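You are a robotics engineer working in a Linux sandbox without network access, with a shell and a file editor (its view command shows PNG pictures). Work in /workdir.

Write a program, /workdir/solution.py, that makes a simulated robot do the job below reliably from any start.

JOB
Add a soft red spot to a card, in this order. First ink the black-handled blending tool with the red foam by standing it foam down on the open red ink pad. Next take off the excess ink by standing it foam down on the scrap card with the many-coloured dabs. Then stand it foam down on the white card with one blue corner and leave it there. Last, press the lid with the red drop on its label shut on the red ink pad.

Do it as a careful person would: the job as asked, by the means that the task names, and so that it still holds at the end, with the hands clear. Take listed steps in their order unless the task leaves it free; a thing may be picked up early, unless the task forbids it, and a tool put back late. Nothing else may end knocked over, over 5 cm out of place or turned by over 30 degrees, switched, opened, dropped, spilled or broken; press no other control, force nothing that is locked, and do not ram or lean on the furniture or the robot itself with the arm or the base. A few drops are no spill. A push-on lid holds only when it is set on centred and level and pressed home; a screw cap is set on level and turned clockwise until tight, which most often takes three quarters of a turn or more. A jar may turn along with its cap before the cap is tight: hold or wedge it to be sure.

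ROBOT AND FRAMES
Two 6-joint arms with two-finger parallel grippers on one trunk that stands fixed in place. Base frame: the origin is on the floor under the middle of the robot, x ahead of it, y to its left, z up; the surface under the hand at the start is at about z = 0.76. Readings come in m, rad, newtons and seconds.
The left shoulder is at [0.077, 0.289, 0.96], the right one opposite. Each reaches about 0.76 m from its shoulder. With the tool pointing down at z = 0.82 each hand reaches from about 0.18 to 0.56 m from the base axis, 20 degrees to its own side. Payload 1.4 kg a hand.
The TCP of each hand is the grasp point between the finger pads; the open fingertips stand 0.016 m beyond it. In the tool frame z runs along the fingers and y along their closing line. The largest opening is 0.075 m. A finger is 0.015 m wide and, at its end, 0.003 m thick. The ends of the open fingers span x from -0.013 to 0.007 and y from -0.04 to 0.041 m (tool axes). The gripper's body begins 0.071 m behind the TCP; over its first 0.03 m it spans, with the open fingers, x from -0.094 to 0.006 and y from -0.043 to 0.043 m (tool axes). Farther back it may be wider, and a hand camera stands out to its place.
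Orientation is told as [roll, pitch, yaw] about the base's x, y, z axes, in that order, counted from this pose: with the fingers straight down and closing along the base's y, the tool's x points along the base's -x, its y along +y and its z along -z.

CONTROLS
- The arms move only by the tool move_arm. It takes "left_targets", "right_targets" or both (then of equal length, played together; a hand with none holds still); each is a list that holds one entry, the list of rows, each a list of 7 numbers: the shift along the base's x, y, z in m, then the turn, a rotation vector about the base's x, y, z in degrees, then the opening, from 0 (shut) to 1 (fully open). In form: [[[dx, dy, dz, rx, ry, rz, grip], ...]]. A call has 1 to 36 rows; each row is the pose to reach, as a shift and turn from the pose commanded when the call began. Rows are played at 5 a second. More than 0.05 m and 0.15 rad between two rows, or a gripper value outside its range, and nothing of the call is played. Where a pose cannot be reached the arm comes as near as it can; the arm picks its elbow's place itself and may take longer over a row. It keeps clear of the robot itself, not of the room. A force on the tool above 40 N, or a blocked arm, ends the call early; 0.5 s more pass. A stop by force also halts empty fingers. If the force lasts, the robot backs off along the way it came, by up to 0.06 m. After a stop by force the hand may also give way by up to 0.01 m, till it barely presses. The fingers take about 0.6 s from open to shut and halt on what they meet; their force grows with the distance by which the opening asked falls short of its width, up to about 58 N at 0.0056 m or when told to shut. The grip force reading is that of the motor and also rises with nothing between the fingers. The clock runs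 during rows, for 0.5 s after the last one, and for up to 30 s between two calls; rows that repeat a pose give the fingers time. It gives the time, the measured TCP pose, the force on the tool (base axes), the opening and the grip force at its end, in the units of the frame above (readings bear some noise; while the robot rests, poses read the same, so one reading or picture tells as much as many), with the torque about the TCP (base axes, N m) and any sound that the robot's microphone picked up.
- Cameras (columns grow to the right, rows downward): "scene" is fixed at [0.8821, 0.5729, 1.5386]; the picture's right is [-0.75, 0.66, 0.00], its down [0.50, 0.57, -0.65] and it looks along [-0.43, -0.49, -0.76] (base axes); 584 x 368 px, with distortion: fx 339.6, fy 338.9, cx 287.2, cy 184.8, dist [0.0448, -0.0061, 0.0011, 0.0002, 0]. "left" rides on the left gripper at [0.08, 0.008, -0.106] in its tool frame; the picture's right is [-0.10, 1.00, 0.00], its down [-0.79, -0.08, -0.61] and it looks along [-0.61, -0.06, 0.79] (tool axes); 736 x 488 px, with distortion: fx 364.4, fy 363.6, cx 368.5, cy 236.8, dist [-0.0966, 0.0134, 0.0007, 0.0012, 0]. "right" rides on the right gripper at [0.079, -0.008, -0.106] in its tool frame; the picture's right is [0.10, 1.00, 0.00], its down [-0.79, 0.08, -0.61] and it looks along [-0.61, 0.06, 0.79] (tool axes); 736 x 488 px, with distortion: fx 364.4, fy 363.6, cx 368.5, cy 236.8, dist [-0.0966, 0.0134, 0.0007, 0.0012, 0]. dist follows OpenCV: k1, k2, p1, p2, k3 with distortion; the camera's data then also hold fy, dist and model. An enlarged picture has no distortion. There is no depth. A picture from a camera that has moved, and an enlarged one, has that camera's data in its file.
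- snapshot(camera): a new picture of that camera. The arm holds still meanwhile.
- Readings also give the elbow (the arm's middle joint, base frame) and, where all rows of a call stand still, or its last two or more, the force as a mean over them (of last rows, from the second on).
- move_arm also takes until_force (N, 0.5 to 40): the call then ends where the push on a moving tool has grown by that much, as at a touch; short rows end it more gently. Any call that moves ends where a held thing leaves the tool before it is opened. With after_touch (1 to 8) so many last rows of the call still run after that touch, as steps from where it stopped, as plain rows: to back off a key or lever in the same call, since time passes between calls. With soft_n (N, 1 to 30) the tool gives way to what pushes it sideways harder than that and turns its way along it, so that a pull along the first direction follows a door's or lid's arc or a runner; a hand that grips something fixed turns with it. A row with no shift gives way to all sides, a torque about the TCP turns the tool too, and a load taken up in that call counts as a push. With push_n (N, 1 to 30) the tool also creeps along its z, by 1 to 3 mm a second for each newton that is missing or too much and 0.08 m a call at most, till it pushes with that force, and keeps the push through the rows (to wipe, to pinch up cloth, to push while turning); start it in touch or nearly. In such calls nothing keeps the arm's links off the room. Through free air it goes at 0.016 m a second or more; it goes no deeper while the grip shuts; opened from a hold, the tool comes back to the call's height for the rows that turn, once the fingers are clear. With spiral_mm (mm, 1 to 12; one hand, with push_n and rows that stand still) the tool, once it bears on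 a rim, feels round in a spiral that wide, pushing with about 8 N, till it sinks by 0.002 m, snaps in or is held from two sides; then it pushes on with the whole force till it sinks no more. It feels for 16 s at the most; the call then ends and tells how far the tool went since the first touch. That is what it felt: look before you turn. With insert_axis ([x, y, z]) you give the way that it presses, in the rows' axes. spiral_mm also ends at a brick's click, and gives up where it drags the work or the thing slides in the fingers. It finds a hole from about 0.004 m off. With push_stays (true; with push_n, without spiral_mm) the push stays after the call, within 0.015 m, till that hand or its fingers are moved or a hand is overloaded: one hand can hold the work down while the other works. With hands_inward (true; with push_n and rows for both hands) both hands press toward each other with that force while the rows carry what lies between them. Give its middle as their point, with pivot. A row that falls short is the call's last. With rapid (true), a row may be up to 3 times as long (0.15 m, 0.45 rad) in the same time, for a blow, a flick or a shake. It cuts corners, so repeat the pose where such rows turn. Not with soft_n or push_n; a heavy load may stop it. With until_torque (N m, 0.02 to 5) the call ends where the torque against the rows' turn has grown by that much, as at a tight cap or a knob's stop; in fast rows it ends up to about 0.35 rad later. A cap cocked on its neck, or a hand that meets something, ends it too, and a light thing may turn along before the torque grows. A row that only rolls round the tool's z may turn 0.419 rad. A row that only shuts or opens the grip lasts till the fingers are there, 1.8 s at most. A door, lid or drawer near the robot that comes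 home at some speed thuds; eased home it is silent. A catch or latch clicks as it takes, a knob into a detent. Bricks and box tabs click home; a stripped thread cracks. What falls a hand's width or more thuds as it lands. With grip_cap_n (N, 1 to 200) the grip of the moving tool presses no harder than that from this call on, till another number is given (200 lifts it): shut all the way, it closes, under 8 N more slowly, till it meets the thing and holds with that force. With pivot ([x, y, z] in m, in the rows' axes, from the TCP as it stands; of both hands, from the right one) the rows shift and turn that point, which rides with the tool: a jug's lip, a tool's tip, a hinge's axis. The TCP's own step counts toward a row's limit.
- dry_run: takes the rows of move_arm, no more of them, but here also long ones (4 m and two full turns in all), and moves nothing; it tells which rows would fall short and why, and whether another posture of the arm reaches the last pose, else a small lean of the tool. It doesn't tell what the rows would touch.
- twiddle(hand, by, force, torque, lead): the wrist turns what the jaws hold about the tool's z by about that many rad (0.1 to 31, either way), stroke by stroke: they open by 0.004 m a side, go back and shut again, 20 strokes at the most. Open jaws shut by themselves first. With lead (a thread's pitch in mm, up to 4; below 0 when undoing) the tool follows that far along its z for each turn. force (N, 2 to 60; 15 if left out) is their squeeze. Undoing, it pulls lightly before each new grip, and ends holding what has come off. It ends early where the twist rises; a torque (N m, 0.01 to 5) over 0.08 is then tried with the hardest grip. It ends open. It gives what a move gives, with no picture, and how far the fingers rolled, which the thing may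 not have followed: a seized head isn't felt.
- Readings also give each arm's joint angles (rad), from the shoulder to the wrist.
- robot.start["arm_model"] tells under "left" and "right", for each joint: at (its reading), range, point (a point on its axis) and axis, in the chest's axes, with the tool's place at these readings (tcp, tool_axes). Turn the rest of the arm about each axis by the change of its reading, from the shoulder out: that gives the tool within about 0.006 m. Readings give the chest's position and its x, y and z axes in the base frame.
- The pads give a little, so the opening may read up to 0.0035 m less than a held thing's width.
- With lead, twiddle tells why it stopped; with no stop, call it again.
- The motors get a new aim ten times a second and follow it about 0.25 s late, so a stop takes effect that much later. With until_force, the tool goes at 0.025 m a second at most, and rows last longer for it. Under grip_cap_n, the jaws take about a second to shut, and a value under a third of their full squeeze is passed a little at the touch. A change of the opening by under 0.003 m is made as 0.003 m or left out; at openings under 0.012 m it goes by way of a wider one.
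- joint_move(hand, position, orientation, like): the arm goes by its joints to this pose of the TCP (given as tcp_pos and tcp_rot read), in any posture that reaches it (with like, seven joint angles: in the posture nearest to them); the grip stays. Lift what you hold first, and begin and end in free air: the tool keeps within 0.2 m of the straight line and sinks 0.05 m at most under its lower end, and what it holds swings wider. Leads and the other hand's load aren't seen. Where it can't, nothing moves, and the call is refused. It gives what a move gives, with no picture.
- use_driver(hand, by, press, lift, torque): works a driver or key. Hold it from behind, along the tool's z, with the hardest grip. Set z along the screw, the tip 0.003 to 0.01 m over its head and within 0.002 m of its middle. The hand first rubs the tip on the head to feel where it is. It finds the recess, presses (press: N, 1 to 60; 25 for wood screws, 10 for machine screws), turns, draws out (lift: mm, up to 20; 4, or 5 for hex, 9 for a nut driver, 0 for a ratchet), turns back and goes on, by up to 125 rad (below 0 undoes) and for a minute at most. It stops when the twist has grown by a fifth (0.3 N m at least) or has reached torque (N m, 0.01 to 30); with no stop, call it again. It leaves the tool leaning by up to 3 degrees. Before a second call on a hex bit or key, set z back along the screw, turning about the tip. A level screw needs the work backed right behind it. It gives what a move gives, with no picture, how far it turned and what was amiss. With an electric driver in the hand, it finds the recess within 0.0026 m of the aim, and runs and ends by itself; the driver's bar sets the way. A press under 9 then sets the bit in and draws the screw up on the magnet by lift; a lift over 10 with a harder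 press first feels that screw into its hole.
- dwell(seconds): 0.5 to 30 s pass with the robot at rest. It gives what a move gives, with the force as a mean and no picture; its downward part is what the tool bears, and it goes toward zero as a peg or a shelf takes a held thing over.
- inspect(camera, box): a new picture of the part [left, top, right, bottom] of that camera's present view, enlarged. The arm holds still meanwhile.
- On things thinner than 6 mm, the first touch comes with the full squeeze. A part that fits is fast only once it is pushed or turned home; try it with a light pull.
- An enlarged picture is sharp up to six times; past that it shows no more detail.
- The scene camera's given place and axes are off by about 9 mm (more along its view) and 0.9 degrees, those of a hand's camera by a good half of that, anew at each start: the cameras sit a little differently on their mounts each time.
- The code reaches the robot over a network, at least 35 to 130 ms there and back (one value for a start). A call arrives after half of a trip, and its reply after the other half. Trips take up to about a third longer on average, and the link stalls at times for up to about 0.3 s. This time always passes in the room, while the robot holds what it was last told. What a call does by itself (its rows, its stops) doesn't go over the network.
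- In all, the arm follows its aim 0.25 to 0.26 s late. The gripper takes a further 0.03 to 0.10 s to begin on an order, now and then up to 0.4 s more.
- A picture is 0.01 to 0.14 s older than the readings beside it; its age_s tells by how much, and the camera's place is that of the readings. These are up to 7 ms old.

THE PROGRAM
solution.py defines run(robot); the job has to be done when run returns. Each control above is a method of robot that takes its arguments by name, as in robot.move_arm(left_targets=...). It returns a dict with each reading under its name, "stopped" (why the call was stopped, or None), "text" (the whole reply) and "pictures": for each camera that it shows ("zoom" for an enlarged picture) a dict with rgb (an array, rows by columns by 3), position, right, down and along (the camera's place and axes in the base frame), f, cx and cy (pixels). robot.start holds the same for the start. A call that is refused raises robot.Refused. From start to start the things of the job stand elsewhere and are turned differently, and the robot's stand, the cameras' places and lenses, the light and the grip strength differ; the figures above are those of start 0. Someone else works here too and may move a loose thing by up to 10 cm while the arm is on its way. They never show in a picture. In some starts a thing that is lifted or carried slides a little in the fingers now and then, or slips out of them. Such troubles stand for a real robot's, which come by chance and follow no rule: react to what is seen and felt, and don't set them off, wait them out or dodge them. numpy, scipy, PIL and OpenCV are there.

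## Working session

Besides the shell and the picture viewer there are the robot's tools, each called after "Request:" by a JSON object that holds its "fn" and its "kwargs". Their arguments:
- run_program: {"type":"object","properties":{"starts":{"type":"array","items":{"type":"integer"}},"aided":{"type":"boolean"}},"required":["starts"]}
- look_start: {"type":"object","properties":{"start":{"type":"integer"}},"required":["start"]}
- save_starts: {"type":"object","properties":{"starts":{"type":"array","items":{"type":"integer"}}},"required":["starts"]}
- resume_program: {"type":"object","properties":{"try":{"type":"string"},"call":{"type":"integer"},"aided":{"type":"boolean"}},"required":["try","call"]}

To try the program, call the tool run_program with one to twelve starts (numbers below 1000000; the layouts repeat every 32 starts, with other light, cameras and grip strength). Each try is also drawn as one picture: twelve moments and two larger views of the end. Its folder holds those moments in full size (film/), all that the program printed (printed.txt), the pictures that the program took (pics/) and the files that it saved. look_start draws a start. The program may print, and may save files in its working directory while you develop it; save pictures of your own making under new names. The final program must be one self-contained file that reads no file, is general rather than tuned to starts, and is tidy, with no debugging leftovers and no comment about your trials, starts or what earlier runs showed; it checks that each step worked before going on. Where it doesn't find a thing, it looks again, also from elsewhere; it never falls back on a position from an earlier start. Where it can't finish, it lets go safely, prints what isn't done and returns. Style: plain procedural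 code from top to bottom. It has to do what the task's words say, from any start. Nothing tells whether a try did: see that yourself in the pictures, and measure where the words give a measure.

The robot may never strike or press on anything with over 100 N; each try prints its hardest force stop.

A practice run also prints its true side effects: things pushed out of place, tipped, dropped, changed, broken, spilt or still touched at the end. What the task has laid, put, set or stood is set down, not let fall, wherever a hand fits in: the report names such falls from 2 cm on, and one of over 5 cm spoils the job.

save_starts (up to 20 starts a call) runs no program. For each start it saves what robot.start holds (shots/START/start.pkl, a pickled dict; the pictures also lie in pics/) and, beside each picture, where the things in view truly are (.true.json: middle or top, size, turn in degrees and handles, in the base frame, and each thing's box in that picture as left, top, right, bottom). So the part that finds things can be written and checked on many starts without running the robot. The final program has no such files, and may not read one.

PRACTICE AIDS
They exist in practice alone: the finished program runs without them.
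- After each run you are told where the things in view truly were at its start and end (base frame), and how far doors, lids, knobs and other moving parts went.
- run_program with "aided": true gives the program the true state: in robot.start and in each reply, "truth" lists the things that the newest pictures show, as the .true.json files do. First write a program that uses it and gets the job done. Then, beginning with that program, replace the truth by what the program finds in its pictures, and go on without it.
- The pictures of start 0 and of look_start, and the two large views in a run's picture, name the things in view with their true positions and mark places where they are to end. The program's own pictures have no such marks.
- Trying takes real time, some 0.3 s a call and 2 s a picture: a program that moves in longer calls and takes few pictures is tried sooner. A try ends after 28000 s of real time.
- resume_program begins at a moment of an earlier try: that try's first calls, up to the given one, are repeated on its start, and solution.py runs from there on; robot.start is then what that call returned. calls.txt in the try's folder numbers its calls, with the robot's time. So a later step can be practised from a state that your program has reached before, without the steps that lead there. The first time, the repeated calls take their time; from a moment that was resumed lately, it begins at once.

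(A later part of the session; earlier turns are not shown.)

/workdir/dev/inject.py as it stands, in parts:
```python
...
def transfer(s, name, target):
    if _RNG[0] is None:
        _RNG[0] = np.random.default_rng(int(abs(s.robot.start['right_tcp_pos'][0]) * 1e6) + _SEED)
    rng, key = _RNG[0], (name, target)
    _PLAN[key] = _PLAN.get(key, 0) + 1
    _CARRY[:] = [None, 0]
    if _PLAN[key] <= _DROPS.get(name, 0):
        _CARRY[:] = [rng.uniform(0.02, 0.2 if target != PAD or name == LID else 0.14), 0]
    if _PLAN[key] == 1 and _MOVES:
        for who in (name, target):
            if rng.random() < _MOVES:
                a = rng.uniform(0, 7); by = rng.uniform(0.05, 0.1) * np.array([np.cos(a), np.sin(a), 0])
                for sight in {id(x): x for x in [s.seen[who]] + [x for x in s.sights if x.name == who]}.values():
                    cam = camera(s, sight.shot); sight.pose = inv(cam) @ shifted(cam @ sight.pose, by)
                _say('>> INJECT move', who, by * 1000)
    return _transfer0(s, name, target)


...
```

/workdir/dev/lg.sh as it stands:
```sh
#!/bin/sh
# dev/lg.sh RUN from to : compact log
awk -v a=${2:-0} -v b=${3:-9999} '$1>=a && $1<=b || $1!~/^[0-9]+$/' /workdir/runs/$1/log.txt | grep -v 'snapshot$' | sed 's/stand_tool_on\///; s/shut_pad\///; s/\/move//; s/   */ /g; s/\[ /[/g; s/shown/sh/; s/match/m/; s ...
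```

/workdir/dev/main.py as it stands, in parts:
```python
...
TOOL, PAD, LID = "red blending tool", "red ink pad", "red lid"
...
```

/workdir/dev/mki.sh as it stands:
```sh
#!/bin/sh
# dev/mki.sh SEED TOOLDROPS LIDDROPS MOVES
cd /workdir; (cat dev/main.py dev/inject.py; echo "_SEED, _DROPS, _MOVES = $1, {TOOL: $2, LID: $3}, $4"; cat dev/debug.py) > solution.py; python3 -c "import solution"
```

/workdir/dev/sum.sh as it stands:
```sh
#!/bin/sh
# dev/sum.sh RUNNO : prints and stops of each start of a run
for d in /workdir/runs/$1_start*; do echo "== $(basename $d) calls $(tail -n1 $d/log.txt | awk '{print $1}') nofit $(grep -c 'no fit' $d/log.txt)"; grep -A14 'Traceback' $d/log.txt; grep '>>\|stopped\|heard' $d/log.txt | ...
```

Request:
{"fn": "run_program", "kwargs": {"starts": [64,65,66,67,68,69,70,71,72,73,74,75]}}

```text
start 64: the program ran to its end; ended at 196 s after 160 calls; force stops 0; side effects: none; picture: runs/020_start64/film.png
truly, at the start (base frame, m): blending tool for red ink middle [0.443, -0.254, 0.802], turned -87.0 degrees; red ink pad middle [0.318, -0.173, 0.768], turned -20.0 degrees; scrap card with trial dabs middle [0.5, -0.41, 0.761], its own corners [[0.423, -0.366, 0.76], [0.438, -0.473, 0.76], [0.577, -0.454, 0.76], [0.562, -0.347, 0.76]], 100% lying open; white card with a blue corner middle [0.589, -0.174, 0.761], its own corners [[0.519, -0.119, 0.76], [0.519, -0.227, 0.76], [0.659, -0.228, 0.76], [0.659, -0.12, 0.76]], 100% lying open; red ink pad lid middle [0.42, -0.01, 0.767], turned -90.0 degrees; red foam pad middle [0.443, -0.254, 0.763], turned -87.0 degrees; blue ink pad middle [0.595, -0.042, 0.768], turned -59.0 degrees; ink roller middle [0.567, -0.62, 0.767], turned -90.0 degrees; cream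 card middle [0.57, 0.315, 0.761], its own corners [[0.502, 0.371, 0.76], [0.498, 0.263, 0.76], [0.638, 0.258, 0.76], [0.642, 0.366, 0.76]], 100% lying open
truly, at the end (base frame, m): blending tool for red ink middle [0.593, -0.171, 0.803], turned -81.0 degrees; red ink pad middle [0.33, -0.167, 0.768], turned -21.0 degrees; scrap card with trial dabs middle [0.499, -0.41, 0.761], its own corners [[0.422, -0.366, 0.76], [0.437, -0.473, 0.76], [0.576, -0.454, 0.76], [0.561, -0.347, 0.76]], 100% lying open; white card with a blue corner middle [0.589, -0.173, 0.76], its own corners [[0.519, -0.119, 0.76], [0.519, -0.227, 0.76], [0.659, -0.228, 0.76], [0.659, -0.12, 0.76]], 100% lying open; red ink pad lid middle [0.33, -0.167, 0.772], turned 160.0 degrees; blending tool for blue ink middle [0.603, -0.256, 0.773], turned -84.0 degrees; red foam pad middle [0.593, -0.171, 0.764], turned -81.0 degrees; blue foam pad middle [0.641, -0.251, 0.779], turned -84.0 degrees; cream card middle [0.57, 0.315, 0.761], its own corners [[0.502, 0.371, 0.76], [0.498, 0.263, 0.76], [0.638, 0.258, 0.76], [0.642, 0.366, 0.76]], 100% lying open; blue ink pad middle [0.595, -0.042, 0.768], turned -59.0 degrees; stamping platform lid middle [0.578, 0.53, 0.773], turned to -0.5 degrees (shut 0.0, open 171.0); stamping platform middle [0.581, 0.53, 0.769], turned -90.0 degrees; blue ink pad lid middle [0.684, 0.001, 0.767], turned -64.0 degrees
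truly, parts that move: stamping platform lid turns from 0 (shut) to 171 (open) degrees: -0.5 at the start, -0.5 to -0.5 on the way, -0.5 at the end; rubber roller turns from 0 (shut) to 360 (open) degrees: 1.8 at the start, 1.8 to 1.8 on the way, 1.8 at the end; heat tool switch turns from -12 (shut) to 12 (open) degrees: -12 at the start, -12 to -12 on the way, -12 at the end

start 65: the program ran to its end; ended at 197 s after 159 calls; force stops 0; side effects: none; picture: runs/020_start65/film.png
truly, at the start (base frame, m): blending tool for red ink middle [0.362, -0.324, 0.802], turned 88.0 degrees; red ink pad middle [0.33, -0.138, 0.768], turned 171.0 degrees; scrap card with trial dabs middle [0.45, -0.41, 0.761], its own corners [[0.373, -0.366, 0.76], [0.388, -0.473, 0.76], [0.527, -0.454, 0.76], [0.512, -0.347, 0.76]], 100% lying open; white card with a blue corner middle [0.539, -0.174, 0.761], its own corners [[0.469, -0.119, 0.76], [0.469, -0.227, 0.76], [0.609, -0.228, 0.76], [0.609, -0.12, 0.76]], 100% lying open; red ink pad lid middle [0.37, -0.01, 0.767], turned -90.0 degrees; ink roller middle [0.517, -0.62, 0.767], turned -90.0 degrees; red foam pad middle [0.362, -0.324, 0.763], turned 88.0 degrees; blue ink pad middle [0.545, -0.042, 0.768], turned -59.0 degrees; rubber roller middle [0.584, -0.62, 0.776], turned to 1.8 degrees (shut 0.0, open 360.0); craft heat tool middle [0.546, -0.735, 0.785], turned -90.0 degrees; cream card middle [0.52, 0.315, 0.761], its own corners [[0.452, 0.371, 0.76], [0.448, 0.263, 0.76], [0.588, 0.258, 0.76], [0.592, 0.366, 0.76]], 100% lying open; blue ink pad lid middle [0.634, 0.001, 0.767], turned -64.0 degrees; blending tool for blue ink middle [0.553, -0.256, 0.773], turned -84.0 degrees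; embosser lever middle [0.517, -0.94, 0.875], turned to -0.0 degrees (shut 0.0, open 33.0)
truly, at the end (base frame, m): blending tool for red ink middle [0.544, -0.172, 0.803], turned 114.0 degrees; red ink pad middle [0.333, -0.144, 0.768], turned 174.0 degrees; scrap card with trial dabs middle [0.449, -0.41, 0.761], its own corners [[0.372, -0.367, 0.76], [0.389, -0.474, 0.76], [0.527, -0.452, 0.76], [0.51, -0.346, 0.76]], 100% lying open; white card with a blue corner middle [0.539, -0.174, 0.76], its own corners [[0.469, -0.119, 0.76], [0.469, -0.227, 0.76], [0.609, -0.228, 0.76], [0.609, -0.12, 0.76]], 100% lying open; red ink pad lid middle [0.333, -0.144, 0.772], turned 175.0 degrees; blending tool for blue ink middle [0.553, -0.256, 0.773], turned -84.0 degrees; red foam pad middle [0.544, -0.172, 0.764], turned 114.0 degrees; blue foam pad middle [0.591, -0.251, 0.779], turned -84.0 degrees; cream card middle [0.52, 0.315, 0.761], its own corners [[0.452, 0.371, 0.76], [0.448, 0.263, 0.76], [0.588, 0.258, 0.76], [0.592, 0.366, 0.76]], 100% lying open; stamping platform lid middle [0.528, 0.53, 0.773], turned to -0.5 degrees (shut 0.0, open 171.0); stamping platform middle [0.531, 0.53, 0.769], turned -90.0 degrees; blue ink pad middle [0.545, -0.042, 0.768], turned -59.0 degrees; blue ink pad lid middle [0.634, 0.001, 0.767], turned -64.0 degrees; teal ink pad lid middle [0.75, -0.19, 0.772], turned -87.0 degrees; black ink pad lid middle [0.754, -0.315, 0.772], turned -106.0 degrees; teal ink pad middle [0.75, -0.19, 0.768], turned -87.0 degrees
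truly, parts that move: rubber roller turns from 0 (shut) to 360 (open) degrees: 1.8 at the start, 1.8 to 1.8 on the way, 1.8 at the end; embosser lever turns from 0 (shut) to 33 (open) degrees: -0 at the start, -0 to -0 on the way, -0 at the end; stamping platform lid turns from 0 (shut) to 171 (open) degrees: -0.5 at the start, -0.5 to -0.5 on the way, -0.5 at the end

start 66: the program ran to its end; ended at 179 s after 160 calls; force stops 0; side effects: none; picture: runs/020_start66/film.png
truly, at the start (base frame, m): blending tool for red ink middle [0.353, -0.305, 0.802], turned -23.0 degrees; red ink pad middle [0.419, -0.183, 0.768], turned 76.0 degrees; scrap card with trial dabs middle [0.5, -0.46, 0.761], its own corners [[0.423, -0.416, 0.76], [0.438, -0.523, 0.76], [0.577, -0.504, 0.76], [0.562, -0.397, 0.76]], 100% lying open; white card with a blue corner middle [0.589, -0.224, 0.761], its own corners [[0.519, -0.169, 0.76], [0.519, -0.277, 0.76], [0.659, -0.278, 0.76], [0.659, -0.17, 0.76]], 100% lying open; red foam pad middle [0.353, -0.305, 0.763], turned -23.0 degrees; blending tool for blue ink middle [0.603, -0.306, 0.773], turned -84.0 degrees; blue foam pad middle [0.641, -0.301, 0.779], turned -84.0 degrees; red ink pad lid middle [0.42, -0.06, 0.767], turned -90.0 degrees; blue ink pad middle [0.595, -0.092, 0.768], turned -59.0 degrees; blue ink pad lid middle [0.684, -0.049, 0.767], turned -64.0 degrees; ink roller middle [0.567, -0.67, 0.767], turned -90.0 degrees; teal ink pad lid middle [0.8, -0.24, 0.772], turned -87.0 degrees; teal ink pad middle [0.8, -0.24, 0.768], turned -87.0 degrees; black ink pad lid middle [0.804, -0.365, 0.772], turned -106.0 degrees; black ink pad middle [0.804, -0.365, 0.768], turned -106.0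 degrees; cream card middle [0.57, 0.265, 0.761], its own corners [[0.502, 0.321, 0.76], [0.498, 0.213, 0.76], [0.638, 0.208, 0.76], [0.642, 0.316, 0.76]], 100% lying open
truly, at the end (base frame, m): blending tool for red ink middle [0.59, -0.223, 0.803], turned -11.0 degrees; red ink pad middle [0.414, -0.191, 0.768], turned 76.0 degrees; scrap card with trial dabs middle [0.499, -0.46, 0.761], its own corners [[0.422, -0.417, 0.76], [0.437, -0.523, 0.76], [0.575, -0.504, 0.76], [0.56, -0.397, 0.76]], 100% lying open; white card with a blue corner middle [0.587, -0.224, 0.76], its own corners [[0.516, -0.172, 0.76], [0.52, -0.28, 0.76], [0.659, -0.275, 0.76], [0.655, -0.167, 0.76]], 100% lying open; red ink pad lid middle [0.414, -0.191, 0.772], turned -105.0 degrees; red foam pad middle [0.589, -0.223, 0.764], turned -11.0 degrees; blending tool for blue ink middle [0.603, -0.306, 0.773], turned -84.0 degrees; blue foam pad middle [0.641, -0.301, 0.779], turned -84.0 degrees; blue ink pad middle [0.595, -0.092, 0.768], turned -59.0 degrees; stamping platform lid middle [0.578, 0.48, 0.773], turned to -0.5 degrees (shut 0.0, open 171.0); stamping platform middle [0.581, 0.48, 0.769], turned -90.0 degrees; cream card middle [0.57, 0.265, 0.761], its own corners [[0.502, 0.321, 0.76], [0.498, 0.213, 0.76], [0.638, 0.208, 0.76], [0.642, 0.316, 0.76]], 100% lying open; blue ink pad lid middle [0.684, -0.049, 0.767], turned -64.0 degrees
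truly, parts that move: stamping platform lid turns from 0 (shut) to 171 (open) degrees: -0.5 at the start, -0.5 to -0.5 on the way, -0.5 at the end; rubber roller turns from 0 (shut) to 360 (open) degrees: 1.8 at the start, 1.8 to 1.8 on the way, 1.8 at the end; heat tool switch turns from -12 (shut) to 12 (open) degrees: -12 at the start, -12 to -12 on the way, -12 at the end

start 67: the program ran to its end; ended at 239 s after 212 calls; force stops 0; side effects: none; picture: runs/020_start67/film.png
truly, at the start (base frame, m): blending tool for red ink middle [0.4, -0.319, 0.802], turned 118.0 degrees; red ink pad middle [0.446, -0.186, 0.768], turned 162.0 degrees; scrap card with trial dabs middle [0.5, -0.46, 0.761], its own corners [[0.423, -0.416, 0.76], [0.438, -0.523, 0.76], [0.577, -0.504, 0.76], [0.562, -0.397, 0.76]], 100% lying open; white card with a blue corner middle [0.589, -0.224, 0.761], its own corners [[0.519, -0.169, 0.76], [0.519, -0.277, 0.76], [0.659, -0.278, 0.76], [0.659, -0.17, 0.76]], 100% lying open; red ink pad lid middle [0.42, -0.06, 0.767], turned -90.0 degrees; red foam pad middle [0.4, -0.319, 0.763], turned 118.0 degrees; blue ink pad middle [0.595, -0.092, 0.768], turned -59.0 degrees; cream card middle [0.57, 0.265, 0.761], its own corners [[0.502, 0.321, 0.76], [0.498, 0.213, 0.76], [0.638, 0.208, 0.76], [0.642, 0.316, 0.76]], 100% lying open; ink roller middle [0.567, -0.67, 0.767], turned -90.0 degrees
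truly, at the end (base frame, m): blending tool for red ink middle [0.594, -0.222, 0.803], turned 129.0 degrees; red ink pad middle [0.455, -0.184, 0.768], turned 163.0 degrees; scrap card with trial dabs middle [0.499, -0.46, 0.761], its own corners [[0.423, -0.416, 0.76], [0.438, -0.523, 0.76], [0.576, -0.503, 0.76], [0.561, -0.396, 0.76]], 100% lying open; white card with a blue corner middle [0.589, -0.224, 0.76], its own corners [[0.52, -0.169, 0.76], [0.519, -0.277, 0.76], [0.659, -0.278, 0.76], [0.659, -0.17, 0.76]], 100% lying open; red ink pad lid middle [0.455, -0.184, 0.772], turned 164.0 degrees; red foam pad middle [0.594, -0.222, 0.764], turned 129.0 degrees; blending tool for blue ink middle [0.603, -0.306, 0.773], turned -84.0 degrees; blue foam pad middle [0.641, -0.301, 0.779], turned -84.0 degrees; blue ink pad middle [0.595, -0.092, 0.768], turned -59.0 degrees; stamping platform lid middle [0.578, 0.48, 0.773], turned to -0.5 degrees (shut 0.0, open 171.0); stamping platform middle [0.581, 0.48, 0.769], turned -90.0 degrees; cream card middle [0.57, 0.265, 0.761], its own corners [[0.502, 0.321, 0.76], [0.498, 0.213, 0.76], [0.638, 0.208, 0.76], [0.642, 0.316, 0.76]], 100% lying open; blue ink pad lid middle [0.684, -0.049, 0.767], turned -64.0 degrees
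truly, parts that move: stamping platform lid turns from 0 (shut) to 171 (open) degrees: -0.5 at the start, -0.5 to -0.5 on the way, -0.5 at the end; rubber roller turns from 0 (shut) to 360 (open) degrees: 1.8 at the start, 1.8 to 1.8 on the way, 1.8 at the end; heat tool switch turns from -12 (shut) to 12 (open) degrees: -12 at the start, -12 to -12 on the way, -12 at the end

start 68: the program ran to its end; ended at 186 s after 154 calls; force stops 0; side effects: none; picture: runs/020_start68/film.png
truly, at the start (base frame, m): blending tool for red ink middle [0.492, -0.389, 0.802], turned 33.0 degrees; red ink pad middle [0.317, -0.213, 0.768], turned 64.0 degrees; scrap card with trial dabs middle [0.5, -0.46, 0.761], its own corners [[0.423, -0.416, 0.76], [0.438, -0.523, 0.76], [0.577, -0.504, 0.76], [0.562, -0.397, 0.76]], 100% lying open; white card with a blue corner middle [0.589, -0.224, 0.761], its own corners [[0.519, -0.169, 0.76], [0.519, -0.277, 0.76], [0.659, -0.278, 0.76], [0.659, -0.17, 0.76]], 100% lying open; red ink pad lid middle [0.42, -0.06, 0.767], turned -90.0 degrees; cream card middle [0.57, 0.265, 0.761], its own corners [[0.502, 0.321, 0.76], [0.498, 0.213, 0.76], [0.638, 0.208, 0.76], [0.642, 0.316, 0.76]], 100% lying open; blue ink pad middle [0.595, -0.092, 0.768], turned -59.0 degrees; red foam pad middle [0.492, -0.389, 0.763], turned 33.0 degrees; blue ink pad lid middle [0.684, -0.049, 0.767], turned -64.0 degrees; ink roller middle [0.567, -0.67, 0.767], turned -90.0 degrees; white gift tag blank middle [0.735, 0.13, 0.761], its own corners [[0.696, 0.161, 0.76], [0.69, 0.107, 0.76], [0.774, 0.099, 0.76], [0.78, 0.152, 0.76]], 100% lying open
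truly, at the end (base frame, m): blending tool for red ink middle [0.593, -0.223, 0.803], turned 53.0 degrees; red ink pad middle [0.33, -0.211, 0.768], turned 66.0 degrees; scrap card with trial dabs middle [0.5, -0.46, 0.761], its own corners [[0.424, -0.416, 0.76], [0.439, -0.523, 0.76], [0.577, -0.504, 0.76], [0.562, -0.397, 0.76]], 100% lying open; white card with a blue corner middle [0.589, -0.224, 0.76], its own corners [[0.52, -0.169, 0.76], [0.519, -0.277, 0.76], [0.659, -0.278, 0.76], [0.659, -0.17, 0.76]], 100% lying open; red ink pad lid middle [0.33, -0.211, 0.772], turned -115.0 degrees; red foam pad middle [0.593, -0.223, 0.764], turned 53.0 degrees; blending tool for blue ink middle [0.603, -0.306, 0.773], turned -84.0 degrees; blue foam pad middle [0.641, -0.301, 0.779], turned -84.0 degrees; blue ink pad middle [0.595, -0.092, 0.768], turned -59.0 degrees; stamping platform lid middle [0.578, 0.48, 0.773], turned to -0.5 degrees (shut 0.0, open 171.0); stamping platform middle [0.581, 0.48, 0.769], turned -90.0 degrees; cream card middle [0.57, 0.265, 0.761], its own corners [[0.502, 0.321, 0.76], [0.498, 0.213, 0.76], [0.638, 0.208, 0.76], [0.642, 0.316, 0.76]], 100% lying open; blue ink pad lid middle [0.684, -0.049, 0.767], turned -64.0 degrees
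truly, parts that move: stamping platform lid turns from 0 (shut) to 171 (open) degrees: -0.5 at the start, -0.5 to -0.5 on the way, -0.5 at the end; rubber roller turns from 0 (shut) to 360 (open) degrees: 1.8 at the start, 1.8 to 1.8 on the way, 1.8 at the end; heat tool switch turns from -12 (shut) to 12 (open) degrees: -12 at the start, -12 to -12 on the way, -12 at the end

start 69: the program ran to its end; ended at 223 s after 183 calls; force stops 0; side effects: none; picture: runs/020_start69/film.png
truly, at the start (base frame, m): blending tool for red ink middle [0.439, -0.404, 0.803], turned 97.0 degrees; red ink pad middle [0.414, -0.183, 0.768], turned -59.0 degrees; scrap card with trial dabs middle [0.5, -0.46, 0.761], its own corners [[0.423, -0.416, 0.76], [0.438, -0.523, 0.76], [0.577, -0.504, 0.76], [0.562, -0.397, 0.76]], 100% lying open; white card with a blue corner middle [0.589, -0.224, 0.761], its own corners [[0.519, -0.169, 0.76], [0.519, -0.277, 0.76], [0.659, -0.278, 0.76], [0.659, -0.17, 0.76]], 100% lying open; red ink pad lid middle [0.42, -0.06, 0.767], turned -90.0 degrees; red foam pad middle [0.439, -0.404, 0.763], turned 97.0 degrees; blue ink pad middle [0.595, -0.092, 0.768], turned -59.0 degrees; cream card middle [0.57, 0.265, 0.761], its own corners [[0.502, 0.321, 0.76], [0.498, 0.213, 0.76], [0.638, 0.208, 0.76], [0.642, 0.316, 0.76]], 100% lying open; blending tool for blue ink middle [0.603, -0.306, 0.773], turned -84.0 degrees; blue foam pad middle [0.641, -0.301, 0.779], turned -84.0 degrees; blue ink pad lid middle [0.684, -0.049, 0.767], turned -64.0 degrees
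truly, at the end (base frame, m): blending tool for red ink middle [0.594, -0.22, 0.803], turned 119.0 degrees; red ink pad middle [0.424, -0.182, 0.768], turned -60.0 degrees; scrap card with trial dabs middle [0.499, -0.46, 0.761], its own corners [[0.422, -0.417, 0.76], [0.438, -0.524, 0.76], [0.576, -0.504, 0.76], [0.561, -0.397, 0.76]], 100% lying open; white card with a blue corner middle [0.589, -0.223, 0.76], its own corners [[0.52, -0.169, 0.76], [0.519, -0.277, 0.76], [0.659, -0.278, 0.76], [0.66, -0.17, 0.76]], 100% lying open; red ink pad lid middle [0.424, -0.182, 0.772], turned -59.0 degrees; red foam pad middle [0.594, -0.22, 0.764], turned 119.0 degrees; blending tool for blue ink middle [0.603, -0.306, 0.773], turned -84.0 degrees; blue foam pad middle [0.641, -0.301, 0.779], turned -84.0 degrees; blue ink pad middle [0.595, -0.092, 0.768], turned -59.0 degrees; stamping platform lid middle [0.578, 0.48, 0.773], turned to -0.5 degrees (shut 0.0, open 171.0); stamping platform middle [0.581, 0.48, 0.769], turned -90.0 degrees; cream card middle [0.57, 0.265, 0.761], its own corners [[0.502, 0.321, 0.76], [0.498, 0.213, 0.76], [0.638, 0.208, 0.76], [0.642, 0.316, 0.76]], 100% lying open; blue ink pad lid middle [0.684, -0.049, 0.767], turned -64.0 degrees
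truly, parts that move: stamping platform lid turns from 0 (shut) to 171 (open) degrees: -0.5 at the start, -0.5 to -0.5 on the way, -0.5 at the end; rubber roller turns from 0 (shut) to 360 (open) degrees: 1.8 at the start, 1.8 to 1.8 on the way, 1.8 at the end; heat tool switch turns from -12 (shut) to 12 (open) degrees: -12 at the start, -12 to -12 on the way, -12 at the end

start 70: the program ran to its end; ended at 188 s after 158 calls; force stops 0; side effects: none; picture: runs/020_start70/film.png
truly, at the start (base frame, m): blending tool for red ink middle [0.438, -0.363, 0.802], turned 10.0 degrees; red ink pad middle [0.386, -0.246, 0.768], turned -98.0 degrees; scrap card with trial dabs middle [0.5, -0.46, 0.761], its own corners [[0.423, -0.416, 0.76], [0.438, -0.523, 0.76], [0.577, -0.504, 0.76], [0.562, -0.397, 0.76]], 100% lying open; white card with a blue corner middle [0.589, -0.223, 0.761], its own corners [[0.52, -0.169, 0.76], [0.519, -0.277, 0.76], [0.659, -0.278, 0.76], [0.659, -0.17, 0.76]], 100% lying open; red ink pad lid middle [0.42, -0.06, 0.767], turned -90.0 degrees; red foam pad middle [0.438, -0.363, 0.763], turned 10.0 degrees; blue ink pad middle [0.595, -0.092, 0.768], turned -59.0 degrees; cream card middle [0.57, 0.265, 0.761], its own corners [[0.502, 0.321, 0.76], [0.498, 0.213, 0.76], [0.638, 0.209, 0.76], [0.642, 0.317, 0.76]], 100% lying open; ink roller middle [0.567, -0.67, 0.767], turned -90.0 degrees; blue ink pad lid middle [0.684, -0.049, 0.767], turned -64.0 degrees
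truly, at the end (base frame, m): blending tool for red ink middle [0.59, -0.223, 0.803], turned 30.0 degrees; red ink pad middle [0.398, -0.241, 0.768], turned -98.0 degrees; scrap card with trial dabs middle [0.499, -0.46, 0.761], its own corners [[0.423, -0.416, 0.76], [0.438, -0.523, 0.76], [0.576, -0.504, 0.76], [0.561, -0.397, 0.76]], 100% lying open; white card with a blue corner middle [0.589, -0.225, 0.76], its own corners [[0.52, -0.169, 0.76], [0.518, -0.277, 0.76], [0.657, -0.28, 0.76], [0.659, -0.172, 0.76]], 100% lying open; red ink pad lid middle [0.398, -0.241, 0.772], turned -99.0 degrees; red foam pad middle [0.591, -0.223, 0.764], turned 29.0 degrees; blending tool for blue ink middle [0.603, -0.306, 0.773], turned -84.0 degrees; blue foam pad middle [0.642, -0.301, 0.779], turned -84.0 degrees; blue ink pad middle [0.595, -0.092, 0.768], turned -59.0 degrees; stamping platform lid middle [0.578, 0.48, 0.773], turned to -0.5 degrees (shut 0.0, open 171.0); stamping platform middle [0.581, 0.48, 0.769], turned -90.0 degrees; cream card middle [0.57, 0.265, 0.761], its own corners [[0.502, 0.321, 0.76], [0.498, 0.213, 0.76], [0.638, 0.209, 0.76], [0.642, 0.317, 0.76]], 100% lying open; blue ink pad lid middle [0.684, -0.049, 0.767], turned -64.0 degrees
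truly, parts that move: stamping platform lid turns from 0 (shut) to 171 (open) degrees: -0.5 at the start, -0.5 to -0.5 on the way, -0.5 at the end; rubber roller turns from 0 (shut) to 360 (open) degrees: 1.8 at the start, 1.8 to 1.8 on the way, 1.8 at the end; heat tool switch turns from -12 (shut) to 12 (open) degrees: -12 at the start, -12 to -12 on the way, -12 at the end

start 71: the program ran to its end; ended at 194 s after 161 calls; force stops 0; side effects: none; picture: runs/020_start71/film.png
truly, at the start (base frame, m): blending tool for red ink middle [0.502, -0.434, 0.802], turned 150.0 degrees; red ink pad middle [0.322, -0.272, 0.768], turned 34.0 degrees; scrap card with trial dabs middle [0.45, -0.51, 0.761], its own corners [[0.373, -0.466, 0.76], [0.388, -0.573, 0.76], [0.527, -0.554, 0.76], [0.512, -0.447, 0.76]], 100% lying open; white card with a blue corner middle [0.539, -0.273, 0.761], its own corners [[0.47, -0.219, 0.76], [0.469, -0.327, 0.76], [0.609, -0.328, 0.76], [0.609, -0.22, 0.76]], 100% lying open; red ink pad lid middle [0.37, -0.11, 0.767], turned -90.0 degrees; cream card middle [0.52, 0.215, 0.761], its own corners [[0.452, 0.271, 0.76], [0.448, 0.163, 0.76], [0.588, 0.159, 0.76], [0.592, 0.267, 0.76]], 100% lying open; blue ink pad middle [0.545, -0.142, 0.768], turned -59.0 degrees; red foam pad middle [0.502, -0.434, 0.763], turned 150.0 degrees; blue ink pad lid middle [0.634, -0.099, 0.767], turned -64.0 degrees; white gift tag blank middle [0.685, 0.08, 0.761], its own corners [[0.646, 0.111, 0.76], [0.64, 0.058, 0.76], [0.724, 0.049, 0.76], [0.73, 0.102, 0.76]], 100% lying open
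truly, at the end (base frame, m): blending tool for red ink middle [0.542, -0.272, 0.803], turned 173.0 degrees; red ink pad middle [0.332, -0.276, 0.768], turned 35.0 degrees; scrap card with trial dabs middle [0.449, -0.51, 0.761], its own corners [[0.373, -0.466, 0.76], [0.388, -0.573, 0.76], [0.526, -0.554, 0.76], [0.511, -0.447, 0.76]], 100% lying open; white card with a blue corner middle [0.539, -0.273, 0.76], its own corners [[0.469, -0.219, 0.76], [0.469, -0.327, 0.76], [0.609, -0.327, 0.76], [0.609, -0.219, 0.76]], 100% lying open; red ink pad lid middle [0.332, -0.276, 0.772], turned -146.0 degrees; red foam pad middle [0.542, -0.272, 0.764], turned 173.0 degrees; blending tool for blue ink middle [0.553, -0.356, 0.773], turned -84.0 degrees; blue ink pad middle [0.545, -0.142, 0.768], turned -59.0 degrees; blue foam pad middle [0.592, -0.351, 0.779], turned -84.0 degrees; stamping platform lid middle [0.528, 0.43, 0.773], turned to -0.5 degrees (shut 0.0, open 171.0); stamping platform middle [0.531, 0.43, 0.769], turned -90.0 degrees; blue ink pad lid middle [0.634, -0.099, 0.767], turned -64.0 degrees; cream card middle [0.52, 0.215, 0.761], its own corners [[0.452, 0.271, 0.76], [0.448, 0.163, 0.76], [0.588, 0.159, 0.76], [0.592, 0.267, 0.76]], 100% lying open; teal ink pad lid middle [0.75, -0.29, 0.772], turned -87.0 degrees; teal ink pad middle [0.75, -0.29, 0.768], turned -87.0 degrees; yellow ink pad lid middle [0.754, -0.168, 0.772], turned -97.0 degrees
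truly, parts that move: stamping platform lid turns from 0 (shut) to 171 (open) degrees: -0.5 at the start, -0.5 to -0.5 on the way, -0.5 at the end; rubber roller turns from 0 (shut) to 360 (open) degrees: 1.8 at the start, 1.8 to 1.8 on the way, 1.8 at the end; heat tool switch turns from -12 (shut) to 12 (open) degrees: -12 at the start, -12 to -12 on the way, -12 at the end

start 72: the program ran to its end; ended at 181 s after 157 calls; force stops 0; side effects: none; picture: runs/020_start72/film.png
truly, at the start (base frame, m): blending tool for red ink middle [0.425, -0.315, 0.802], turned -83.0 degrees; red ink pad middle [0.378, -0.217, 0.768], turned 61.0 degrees; scrap card with trial dabs middle [0.5, -0.46, 0.761], its own corners [[0.423, -0.416, 0.76], [0.438, -0.523, 0.76], [0.577, -0.504, 0.76], [0.562, -0.397, 0.76]], 100% lying open; white card with a blue corner middle [0.589, -0.224, 0.761], its own corners [[0.519, -0.169, 0.76], [0.519, -0.277, 0.76], [0.659, -0.278, 0.76], [0.659, -0.17, 0.76]], 100% lying open; red ink pad lid middle [0.42, -0.06, 0.767], turned -90.0 degrees; cream card middle [0.57, 0.265, 0.761], its own corners [[0.502, 0.321, 0.76], [0.498, 0.213, 0.76], [0.638, 0.208, 0.76], [0.642, 0.316, 0.76]], 100% lying open; red foam pad middle [0.425, -0.315, 0.763], turned -83.0 degrees; blue ink pad middle [0.595, -0.092, 0.768], turned -59.0 degrees; blue ink pad lid middle [0.684, -0.049, 0.767], turned -64.0 degrees; white gift tag blank middle [0.735, 0.13, 0.761], its own corners [[0.696, 0.161, 0.76], [0.69, 0.107, 0.76], [0.774, 0.099, 0.76], [0.78, 0.152, 0.76]], 100% lying open
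truly, at the end (base frame, m): blending tool for red ink middle [0.592, -0.222, 0.803], turned -74.0 degrees; red ink pad middle [0.385, -0.216, 0.768], turned 62.0 degrees; scrap card with trial dabs middle [0.497, -0.459, 0.761], its own corners [[0.422, -0.412, 0.76], [0.434, -0.52, 0.76], [0.573, -0.505, 0.76], [0.561, -0.397, 0.76]], 100% lying open; white card with a blue corner middle [0.589, -0.224, 0.76], its own corners [[0.519, -0.169, 0.76], [0.519, -0.277, 0.76], [0.659, -0.278, 0.76], [0.659, -0.17, 0.76]], 100% lying open; red ink pad lid middle [0.385, -0.216, 0.772], turned -119.0 degrees; red foam pad middle [0.593, -0.223, 0.764], turned -74.0 degrees; blending tool for blue ink middle [0.603, -0.306, 0.773], turned -84.0 degrees; blue foam pad middle [0.641, -0.301, 0.779], turned -84.0 degrees; blue ink pad middle [0.595, -0.092, 0.768], turned -59.0 degrees; stamping platform lid middle [0.578, 0.48, 0.773], turned to -0.5 degrees (shut 0.0, open 171.0); stamping platform middle [0.581, 0.48, 0.769], turned -90.0 degrees; cream card middle [0.57, 0.265, 0.761], its own corners [[0.502, 0.321, 0.76], [0.498, 0.213, 0.76], [0.638, 0.208, 0.76], [0.642, 0.316, 0.76]], 100% lying open; blue ink pad lid middle [0.684, -0.049, 0.767], turned -64.0 degrees
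truly, parts that move: stamping platform lid turns from 0 (shut) to 171 (open) degrees: -0.5 at the start, -0.5 to -0.5 on the way, -0.5 at the end; rubber roller turns from 0 (shut) to 360 (open) degrees: 1.8 at the start, 1.8 to 1.8 on the way, 1.8 at the end; heat tool switch turns from -12 (shut) to 12 (open) degrees: -12 at the start, -12 to -12 on the way, -12 at the end

start 73: the program ran to its end; ended at 186 s after 160 calls; force stops 0; side effects: none; picture: runs/020_start73/film.png
truly, at the start (base frame, m): blending tool for red ink middle [0.46, -0.312, 0.802], turned 5.0 degrees; red ink pad middle [0.323, -0.13, 0.768], turned 108.0 degrees; scrap card with trial dabs middle [0.45, -0.41, 0.761], its own corners [[0.373, -0.366, 0.76], [0.388, -0.473, 0.76], [0.527, -0.454, 0.76], [0.512, -0.347, 0.76]], 100% lying open; white card with a blue corner middle [0.539, -0.174, 0.761], its own corners [[0.469, -0.119, 0.76], [0.469, -0.227, 0.76], [0.609, -0.228, 0.76], [0.609, -0.12, 0.76]], 100% lying open; red ink pad lid middle [0.37, -0.01, 0.767], turned -90.0 degrees; cream card middle [0.52, 0.315, 0.761], its own corners [[0.452, 0.371, 0.76], [0.448, 0.263, 0.76], [0.588, 0.258, 0.76], [0.592, 0.366, 0.76]], 100% lying open; blue ink pad middle [0.545, -0.042, 0.768], turned -59.0 degrees; blue ink pad lid middle [0.634, 0.001, 0.767], turned -64.0 degrees; red foam pad middle [0.46, -0.312, 0.763], turned 5.0 degrees; white gift tag blank middle [0.685, 0.18, 0.761], its own corners [[0.646, 0.211, 0.76], [0.64, 0.157, 0.76], [0.724, 0.149, 0.76], [0.73, 0.202, 0.76]], 100% lying open; ink roller middle [0.517, -0.62, 0.767], turned -90.0 degrees; kraft gift tag blank middle [0.682, 0.27, 0.761], its own corners [[0.637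, 0.293, 0.76], [0.642, 0.239, 0.76], [0.727, 0.247, 0.76], [0.722, 0.3, 0.76]], 100% lying open; rubber roller middle [0.584, -0.62, 0.776], turned to 1.8 degrees (shut 0.0, open 360.0); blending tool for blue ink middle [0.553, -0.256, 0.773], turned -84.0 degrees
truly, at the end (base frame, m): blending tool for red ink middle [0.54, -0.172, 0.803], turned 20.0 degrees; red ink pad middle [0.336, -0.133, 0.768], turned 107.0 degrees; scrap card with trial dabs middle [0.45, -0.409, 0.761], its own corners [[0.373, -0.365, 0.76], [0.388, -0.472, 0.76], [0.526, -0.454, 0.76], [0.512, -0.347, 0.76]], 100% lying open; white card with a blue corner middle [0.536, -0.175, 0.76], its own corners [[0.467, -0.119, 0.76], [0.465, -0.227, 0.76], [0.605, -0.23, 0.76], [0.607, -0.122, 0.76]], 100% lying open; red ink pad lid middle [0.336, -0.133, 0.772], turned -72.0 degrees; blending tool for blue ink middle [0.553, -0.256, 0.773], turned -84.0 degrees; red foam pad middle [0.54, -0.173, 0.764], turned 20.0 degrees; blue foam pad middle [0.591, -0.251, 0.779], turned -84.0 degrees; cream card middle [0.52, 0.315, 0.761], its own corners [[0.452, 0.371, 0.76], [0.448, 0.263, 0.76], [0.588, 0.258, 0.76], [0.592, 0.366, 0.76]], 100% lying open; stamping platform lid middle [0.528, 0.53, 0.773], turned to -0.5 degrees (shut 0.0, open 171.0); blue ink pad middle [0.545, -0.042, 0.768], turned -59.0 degrees; stamping platform middle [0.531, 0.53, 0.769], turned -90.0 degrees; blue ink pad lid middle [0.634, 0.001, 0.767], turned -64.0 degrees; teal ink pad lid middle [0.75, -0.19, 0.772], turned -87.0 degrees; teal ink pad middle [0.75, -0.19, 0.768], turned -87.0 degrees; black ink pad lid middle [0.754, -0.315, 0.772], turned -106.0 degrees
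truly, parts that move: rubber roller turns from 0 (shut) to 360 (open) degrees: 1.8 at the start, 1.8 to 1.8 on the way, 1.8 at the end; stamping platform lid turns from 0 (shut) to 171 (open) degrees: -0.5 at the start, -0.5 to -0.5 on the way, -0.5 at the end

start 74: the program ran to its end; ended at 188 s after 155 calls; force stops 0; side effects: none; picture: runs/020_start74/film.png
truly, at the start (base frame, m): blending tool for red ink middle [0.425, -0.339, 0.802], turned 178.0 degrees; red ink pad middle [0.329, -0.237, 0.768], turned 50.0 degrees; scrap card with trial dabs middle [0.5, -0.46, 0.761], its own corners [[0.423, -0.416, 0.76], [0.438, -0.523, 0.76], [0.577, -0.504, 0.76], [0.562, -0.397, 0.76]], 100% lying open; white card with a blue corner middle [0.589, -0.224, 0.761], its own corners [[0.519, -0.169, 0.76], [0.519, -0.277, 0.76], [0.659, -0.278, 0.76], [0.659, -0.17, 0.76]], 100% lying open; red ink pad lid middle [0.42, -0.06, 0.767], turned -90.0 degrees; red foam pad middle [0.425, -0.339, 0.763], turned 178.0 degrees; blue ink pad middle [0.595, -0.092, 0.768], turned -59.0 degrees; blending tool for blue ink middle [0.603, -0.306, 0.773], turned -84.0 degrees; blue foam pad middle [0.641, -0.301, 0.779], turned -84.0 degrees; cream card middle [0.57, 0.265, 0.761], its own corners [[0.502, 0.321, 0.76], [0.498, 0.213, 0.76], [0.638, 0.208, 0.76], [0.642, 0.316, 0.76]], 100% lying open; blue ink pad lid middle [0.684, -0.049, 0.767], turned -64.0 degrees
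truly, at the end (base frame, m): blending tool for red ink middle [0.59, -0.223, 0.803], turned -165.0 degrees; red ink pad middle [0.337, -0.237, 0.768], turned 51.0 degrees; scrap card with trial dabs middle [0.5, -0.46, 0.761], its own corners [[0.423, -0.416, 0.76], [0.438, -0.523, 0.76], [0.577, -0.504, 0.76], [0.562, -0.397, 0.76]], 100% lying open; white card with a blue corner middle [0.589, -0.223, 0.76], its own corners [[0.517, -0.171, 0.76], [0.52, -0.279, 0.76], [0.66, -0.275, 0.76], [0.657, -0.167, 0.76]], 100% lying open; red ink pad lid middle [0.337, -0.237, 0.772], turned -130.0 degrees; red foam pad middle [0.59, -0.223, 0.764], turned -165.0 degrees; blending tool for blue ink middle [0.603, -0.306, 0.773], turned -84.0 degrees; blue foam pad middle [0.641, -0.301, 0.779], turned -84.0 degrees; blue ink pad middle [0.595, -0.092, 0.768], turned -59.0 degrees; stamping platform lid middle [0.578, 0.48, 0.773], turned to -0.5 degrees (shut 0.0, open 171.0); stamping platform middle [0.581, 0.48, 0.769], turned -90.0 degrees; cream card middle [0.57, 0.265, 0.761], its own corners [[0.502, 0.321, 0.76], [0.498, 0.213, 0.76], [0.638, 0.208, 0.76], [0.642, 0.316, 0.76]], 100% lying open; blue ink pad lid middle [0.684, -0.049, 0.767], turned -64.0 degrees
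truly, parts that move: stamping platform lid turns from 0 (shut) to 171 (open) degrees: -0.5 at the start, -0.5 to -0.5 on the way, -0.5 at the end; rubber roller turns from 0 (shut) to 360 (open) degrees: 1.8 at the start, 1.8 to 1.8 on the way, 1.8 at the end; heat tool switch turns from -12 (shut) to 12 (open) degrees: -12 at the start, -12 to -12 on the way, -12 at the end

start 75: the program ran to its end; ended at 199 s after 157 calls; force stops 0; side effects: none; picture: runs/020_start75/film.png
truly, at the start (base frame, m): blending tool for red ink middle [0.487, -0.298, 0.802], turned -155.0 degrees; red ink pad middle [0.347, -0.249, 0.768], turned 149.0 degrees; scrap card with trial dabs middle [0.5, -0.46, 0.761], its own corners [[0.423, -0.416, 0.76], [0.438, -0.523, 0.76], [0.577, -0.504, 0.76], [0.562, -0.397, 0.76]], 100% lying open; white card with a blue corner middle [0.589, -0.224, 0.761], its own corners [[0.519, -0.169, 0.76], [0.519, -0.277, 0.76], [0.659, -0.278, 0.76], [0.659, -0.17, 0.76]], 100% lying open; red ink pad lid middle [0.42, -0.06, 0.767], turned -90.0 degrees; blue ink pad middle [0.595, -0.092, 0.768], turned -59.0 degrees; red foam pad middle [0.487, -0.298, 0.763], turned -155.0 degrees; cream card middle [0.57, 0.265, 0.761], its own corners [[0.502, 0.321, 0.76], [0.498, 0.213, 0.76], [0.638, 0.208, 0.76], [0.642, 0.316, 0.76]], 100% lying open; ink roller middle [0.567, -0.67, 0.767], turned -90.0 degrees
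truly, at the end (base frame, m): blending tool for red ink middle [0.59, -0.221, 0.803], turned -146.0 degrees; red ink pad middle [0.355, -0.246, 0.768], turned 148.0 degrees; scrap card with trial dabs middle [0.5, -0.46, 0.761], its own corners [[0.423, -0.416, 0.76], [0.438, -0.523, 0.76], [0.576, -0.504, 0.76], [0.561, -0.397, 0.76]], 100% lying open; white card with a blue corner middle [0.588, -0.224, 0.76], its own corners [[0.516, -0.171, 0.76], [0.519, -0.279, 0.76], [0.659, -0.276, 0.76], [0.656, -0.168, 0.76]], 100% lying open; red ink pad lid middle [0.355, -0.246, 0.772], turned 149.0 degrees; red foam pad middle [0.59, -0.222, 0.764], turned -146.0 degrees; blending tool for blue ink middle [0.603, -0.306, 0.773], turned -84.0 degrees; blue foam pad middle [0.641, -0.301, 0.779], turned -84.0 degrees; blue ink pad middle [0.595, -0.092, 0.768], turned -59.0 degrees; stamping platform lid middle [0.578, 0.48, 0.773], turned to -0.5 degrees (shut 0.0, open 171.0); stamping platform middle [0.581, 0.48, 0.769], turned -90.0 degrees; cream card middle [0.57, 0.265, 0.761], its own corners [[0.502, 0.321, 0.76], [0.498, 0.213, 0.76], [0.638, 0.208, 0.76], [0.642, 0.316, 0.76]], 100% lying open; blue ink pad lid middle [0.684, -0.049, 0.767], turned -64.0 degrees
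truly, parts that move: stamping platform lid turns from 0 (shut) to 171 (open) degrees: -0.5 at the start, -0.5 to -0.5 on the way, -0.5 at the end; rubber roller turns from 0 (shut) to 360 (open) degrees: 1.8 at the start, 1.8 to 1.8 on the way, 1.8 at the end; heat tool switch turns from -12 (shut) to 12 (open) degrees: -12 at the start, -12 to -12 on the way, -12 at the end
```

```bash
cd /workdir && export OMP_NUM_THREADS=1 && sh dev/sum.sh 020 | grep -v 'heard=snap\|Done' | cut -c1-170; python3 dev/tr.py 'runs/020_*' 2>&1 | tail -30 | cut -c1-200; cat dev/tr.py
```

```text
== 020_start64 calls 160 nofit 3
== 020_start65 calls 159 nofit 9
== 020_start66 calls 160 nofit 4
== 020_start67 calls 212 nofit 5
127 transfer/glance_at/move t140 tip [432. -65.1 51.3] d [ 54.8 -44. -0.8] F [3. 3. 1.] gap 44.5 0N stopped in row 4 (right hand): the held thing left the tool
127 >> Trying again: the red lid slipped out of the fingers.
150 transfer/glance_at/move t163 tip [446.5 -69.5 54.4] d [ 43.1 -45.1 -3.8] F [6. 3. 1.] gap 45.2 0N stopped in row 5 (right hand): the held thing left the tool
150 >> Trying again: the red lid slipped out of the fingers.
== 020_start68 calls 154 nofit 5
== 020_start69 calls 183 nofit 9
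127 transfer/hook_lid/carry_to/settle/move t146 tip [ 383.6 -177.2 48.3] d [-116.4 -40.8 1.4] F [-0. -0. 1.] gap 43.9 0N stopped in row 8 (right hand): the held thing lef
127 >> Trying again: the red lid slipped out of the fingers.
== 020_start70 calls 158 nofit 3
== 020_start71 calls 161 nofit 10
== 020_start72 calls 157 nofit 7
== 020_start73 calls 160 nofit 7
== 020_start74 calls 155 nofit 5
== 020_start75 calls 157 nofit 4
"slides in the hand and jumps of things"
import sys; sys.path.insert(0,'/workdir/dev')
from rl import *
import os
for d in sorted(sum((glob.glob('/workdir/runs/'+a) for a in sys.argv[1:]),[])):
    st,L=pickle.load(open(d+'/log.pkl','rb')); out=[]; prev=None; last={}; worst=1
    for n,k,nm,f in L:
        if k!='fit' or f['pose'] is None: continue
        if f['held']==nm:
            g=f['mount']@f['pose']
            if prev is not None and prev[0]==nm and n-prev[2]<20:
                dd=(g[:3,3]-prev[1][:3,3])*1000; a=np.degrees(np.arccos(np.clip(g[:3,2]@prev[1][:3,2],-1,1)))
                if norm(dd)>2.5 or a>4: out.append('%d %s slide %s %.0fdeg'%(n,nm[-4:],np.round(dd),a))
            prev=(nm,g,n); last.pop(nm,None)
        else:
            if f['held'] is None: prev=None
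            p=(f['camera']@f['pose'])[:3,3]
            if nm in last and n>12 and norm((p-last[nm])[:2])>0.02: out.append('%d %s jump %s'%(n,nm[-8:],np.round((p-last[nm])*1000)))
            last[nm]=p
    print(os.path.basename(d),'; '.join(out))
```

```bash
cd /workdir && export OMP_NUM_THREADS=1 && python3 dev/tr.py '020_*' | cut -c1-260; sh dev/lg.sh 020_start67 112 152 | cut -c1-150
```

```text
020_start64 
020_start65 
020_start66 
020_start67 
020_start68 
020_start69 59 tool slide [1. 0. 7.] 0deg
020_start70 58 tool slide [1. 0. 2.] 1deg
020_start71 129  lid slide [-0. -0.  3.] 5deg
020_start72 
020_start73 
020_start74 
020_start75 
112 transfer/pick/hover/settle t125 tip [419.3 -55.9 104.6] d [0.9 2.3 -18.6] F [-6. -5. -0.] gap 75.1 0N 
113 lid [413.4 -57.4 1.5] yaw -89.1 tilt 0.8 sh 1.00 m 0.91 
114 transfer/pick/lower t127 tip [416.1 -54.3 79.5] d [-3.3 0.2 -25. ] F [0. 0. 1.] gap 75.1 0N 
115 transfer/pick/lower t128 tip [411.9 -57.4 51.7] d [-2.4 -2. -25. ] F [-3. -3. 0.] gap 75.1 0N 
116 transfer/pick/lower t129 tip [416.1 -54.8 36.2] d [1.7 0.9 -18.3] F [1. -1. 1.] gap 75.1 0N 
117 lid [414.6 -57.2 1. ] yaw -89.3 tilt 0.7 sh 1.00 m 1.00 
118 transfer/pick/lower t130 tip [415.7 -55.9 28. ] d [0.8 -1.2 -8. ] F [-0. -0. 1.] gap 75.1 0N 
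119 transfer/pick/lower t132 tip [415.6 -56.4 19.7] d [-0.8 -0.9 -8. ] F [3. 2. 1.] gap 75.1 0N 
120 transfer/pick/lower t132 tip [414.3 -56.8 12.3] d [-0.8 -0.3 -8. ] F [-1. -0. 2.] gap 75.1 0N 
121 transfer/pick/lower t133 tip [415. -57.1 3.4] d [0.4 0.1 -8. ] F [1. 1. 3.] gap 75.1 0N 
122 lid [415.4 -57.5 0.1] yaw -89.6 tilt 0.4 sh 0.98 m 0.96 
123 transfer/pick/set_grip t135 tip [414.4 -57.1 1.7] d [0 0 0] F [-2. -1. 0.] gap 68.0 20N {'grip_cap_n': 22} 
124 lid [412.2 -57.2 0.1] yaw -89.2 tilt 0.3 sh 0.91 m 0.98 inhand [-0.9 0.2 20.7] 
125 transfer/carry_over/carry_to/settle t137 tip [411.8 -60. 26.5] d [3.4 -0. 37.9] F [2. 2. -3.] gap 68.0 20N 
126 transfer/carry_over/carry_to/settle t138 tip [416.7 -57.2 40.5] d [3.6 1.6 13.2] F [2. 2. -3.] gap 68.0 20N 
127 transfer/glance_at t140 tip [432. -65.1 51.3] d [54.8 -44. -0.8] F [3. 3. 1.] gap 44.5 0N stopped in row 4 (right hand): the held thing left the t
127 >> Trying again: the lid slipped out of the fingers.
128 transfer/put_back/let_go/set_grip t142 tip [430.5 -66. 50.2] d [0 0 0] F [-3. -2. -0.] gap 75.1 0N 
129 transfer/put_back/let_go/rise t143 tip [429.1 -66.6 109.1] d [0. 0. 65.8] F [-6. -4. -3.] gap 75.1 0N 
130 no fit lid [432.2 -64.2 49.6]
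130 lid [426.3 -57.5 1.1] yaw -102.7 tilt 0.8 sh 1.00 m 0.93 
132 transfer/pick/set_grip t145 tip [429.6 -66.7 109.4] d [0 0 0] F [-0. -1. -2.] gap 75.1 0N 
133 transfer/pick/hover/travel t146 tip [426.7 -57.6 116.7] d [-3.3 9.4 6.6] F [-1. -2. -1.] gap 75.1 0N 
134 transfer/pick/hover/settle t147 tip [426.5 -57.9 105.9] d [-0.4 0.2 -13.1] F [5. 2. 0.] gap 75.1 0N 
135 lid [425.7 -56.4 1.1] yaw -102.4 tilt 0.8 sh 1.00 m 0.93 
136 transfer/pick/lower t148 tip [430.8 -53.6 92.4] d [0.9 2.6 -25. ] F [0. -1. 3.] gap 75.1 0N 
137 transfer/pick/lower t150 tip [424.8 -56.5 65. ] d [-4.7 -2.4 -25. ] F [-4. -3. 0.] gap 75.1 0N 
138 transfer/pick/lower t151 tip [427. -55.4 41.1] d [0.9 0.2 -25. ] F [-1. -0. 1.] gap 75.1 0N 
139 transfer/pick/lower t152 tip [424.6 -57.2 32.2] d [-1.3 -0.9 -7.5] F [-2. -1. 2.] gap 75.1 0N 
140 lid [425.5 -56.3 0.4] yaw -102.6 tilt 0.5 sh 1.00 m 1.00 
141 transfer/pick/lower t153 tip [426.2 -56.8 23.9] d [2.5 1.1 -8. ] F [-5. -5. 1.] gap 75.1 0N 
142 transfer/pick/lower t154 tip [427.7 -54.8 17.6] d [-0.8 0.3 -8. ] F [0. 0. 2.] gap 75.1 0N 
143 transfer/pick/lower t155 tip [424.6 -57.3 8.4] d [-2. -1.5 -8. ] F [2. 3. 1.] gap 75.1 0N 
144 transfer/pick/lower t156 tip [425.2 -56.4 4.5] d [1. 0.9 -5.5] F [-3. -2. 2.] gap 75.1 0N 
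145 lid [426.2 -57.7 -0. ] yaw -102.9 tilt 0.4 sh 0.97 m 0.94 
146 transfer/pick/set_grip t158 tip [424.2 -56.5 3.1] d [0 0 0] F [-2. -2. 2.] gap 68.0 19N {'grip_cap_n': 22} 
147 lid [422.2 -56.9 0.2] yaw -102.1 tilt 0.2 sh 0.92 m 0.97 inhand [-0.2 0.2 22.1] 
148 transfer/carry_over/carry_to/settle t160 tip [422.8 -58.8 25.5] d [3.9 -0.8 37.8] F [0. 0. -2.] gap 68.0 19N 
149 transfer/carry_over/carry_to/settle t161 tip [429. -56.1 44.9] d [3.1 0.6 15.7] F [3. 2. -1.] gap 68.0 19N 
150 transfer/glance_at t163 tip [446.5 -69.5 54.4] d [43.1 -45.1 -3.8] F [6. 3. 1.] gap 45.2 0N stopped in row 5 (right hand): the held thing left the
150 >> Trying again: the lid slipped out of the fingers.
151 transfer/put_back/let_go/set_grip t164 tip [446.4 -69.6 54.2] d [0 0 0] F [-0. 0. -0.] gap 75.1 0N 
152 transfer/put_back/let_go/rise t166 tip [446.5 -70.8 112.8] d [0. 0. 61.8] F [-3. -2. -1.] gap 75.1 0N 
```

```bash
cd /workdir && export OMP_NUM_THREADS=1 && python3 - <<'E'
t=open('dev/inject.py').read()
t=t.replace("[rng.uniform(0.02, 0.2 if target != PAD or name == LID else 0.14), 0]","[rng.uniform(0.1, 0.28) if name == LID else rng.uniform(0.02, 0.2 if target != PAD else 0.14), 0]")
open('dev/inject.py','w').write(t)
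E
sh dev/mki.sh 1 0 2 0.5
```

```text
(no output)
```

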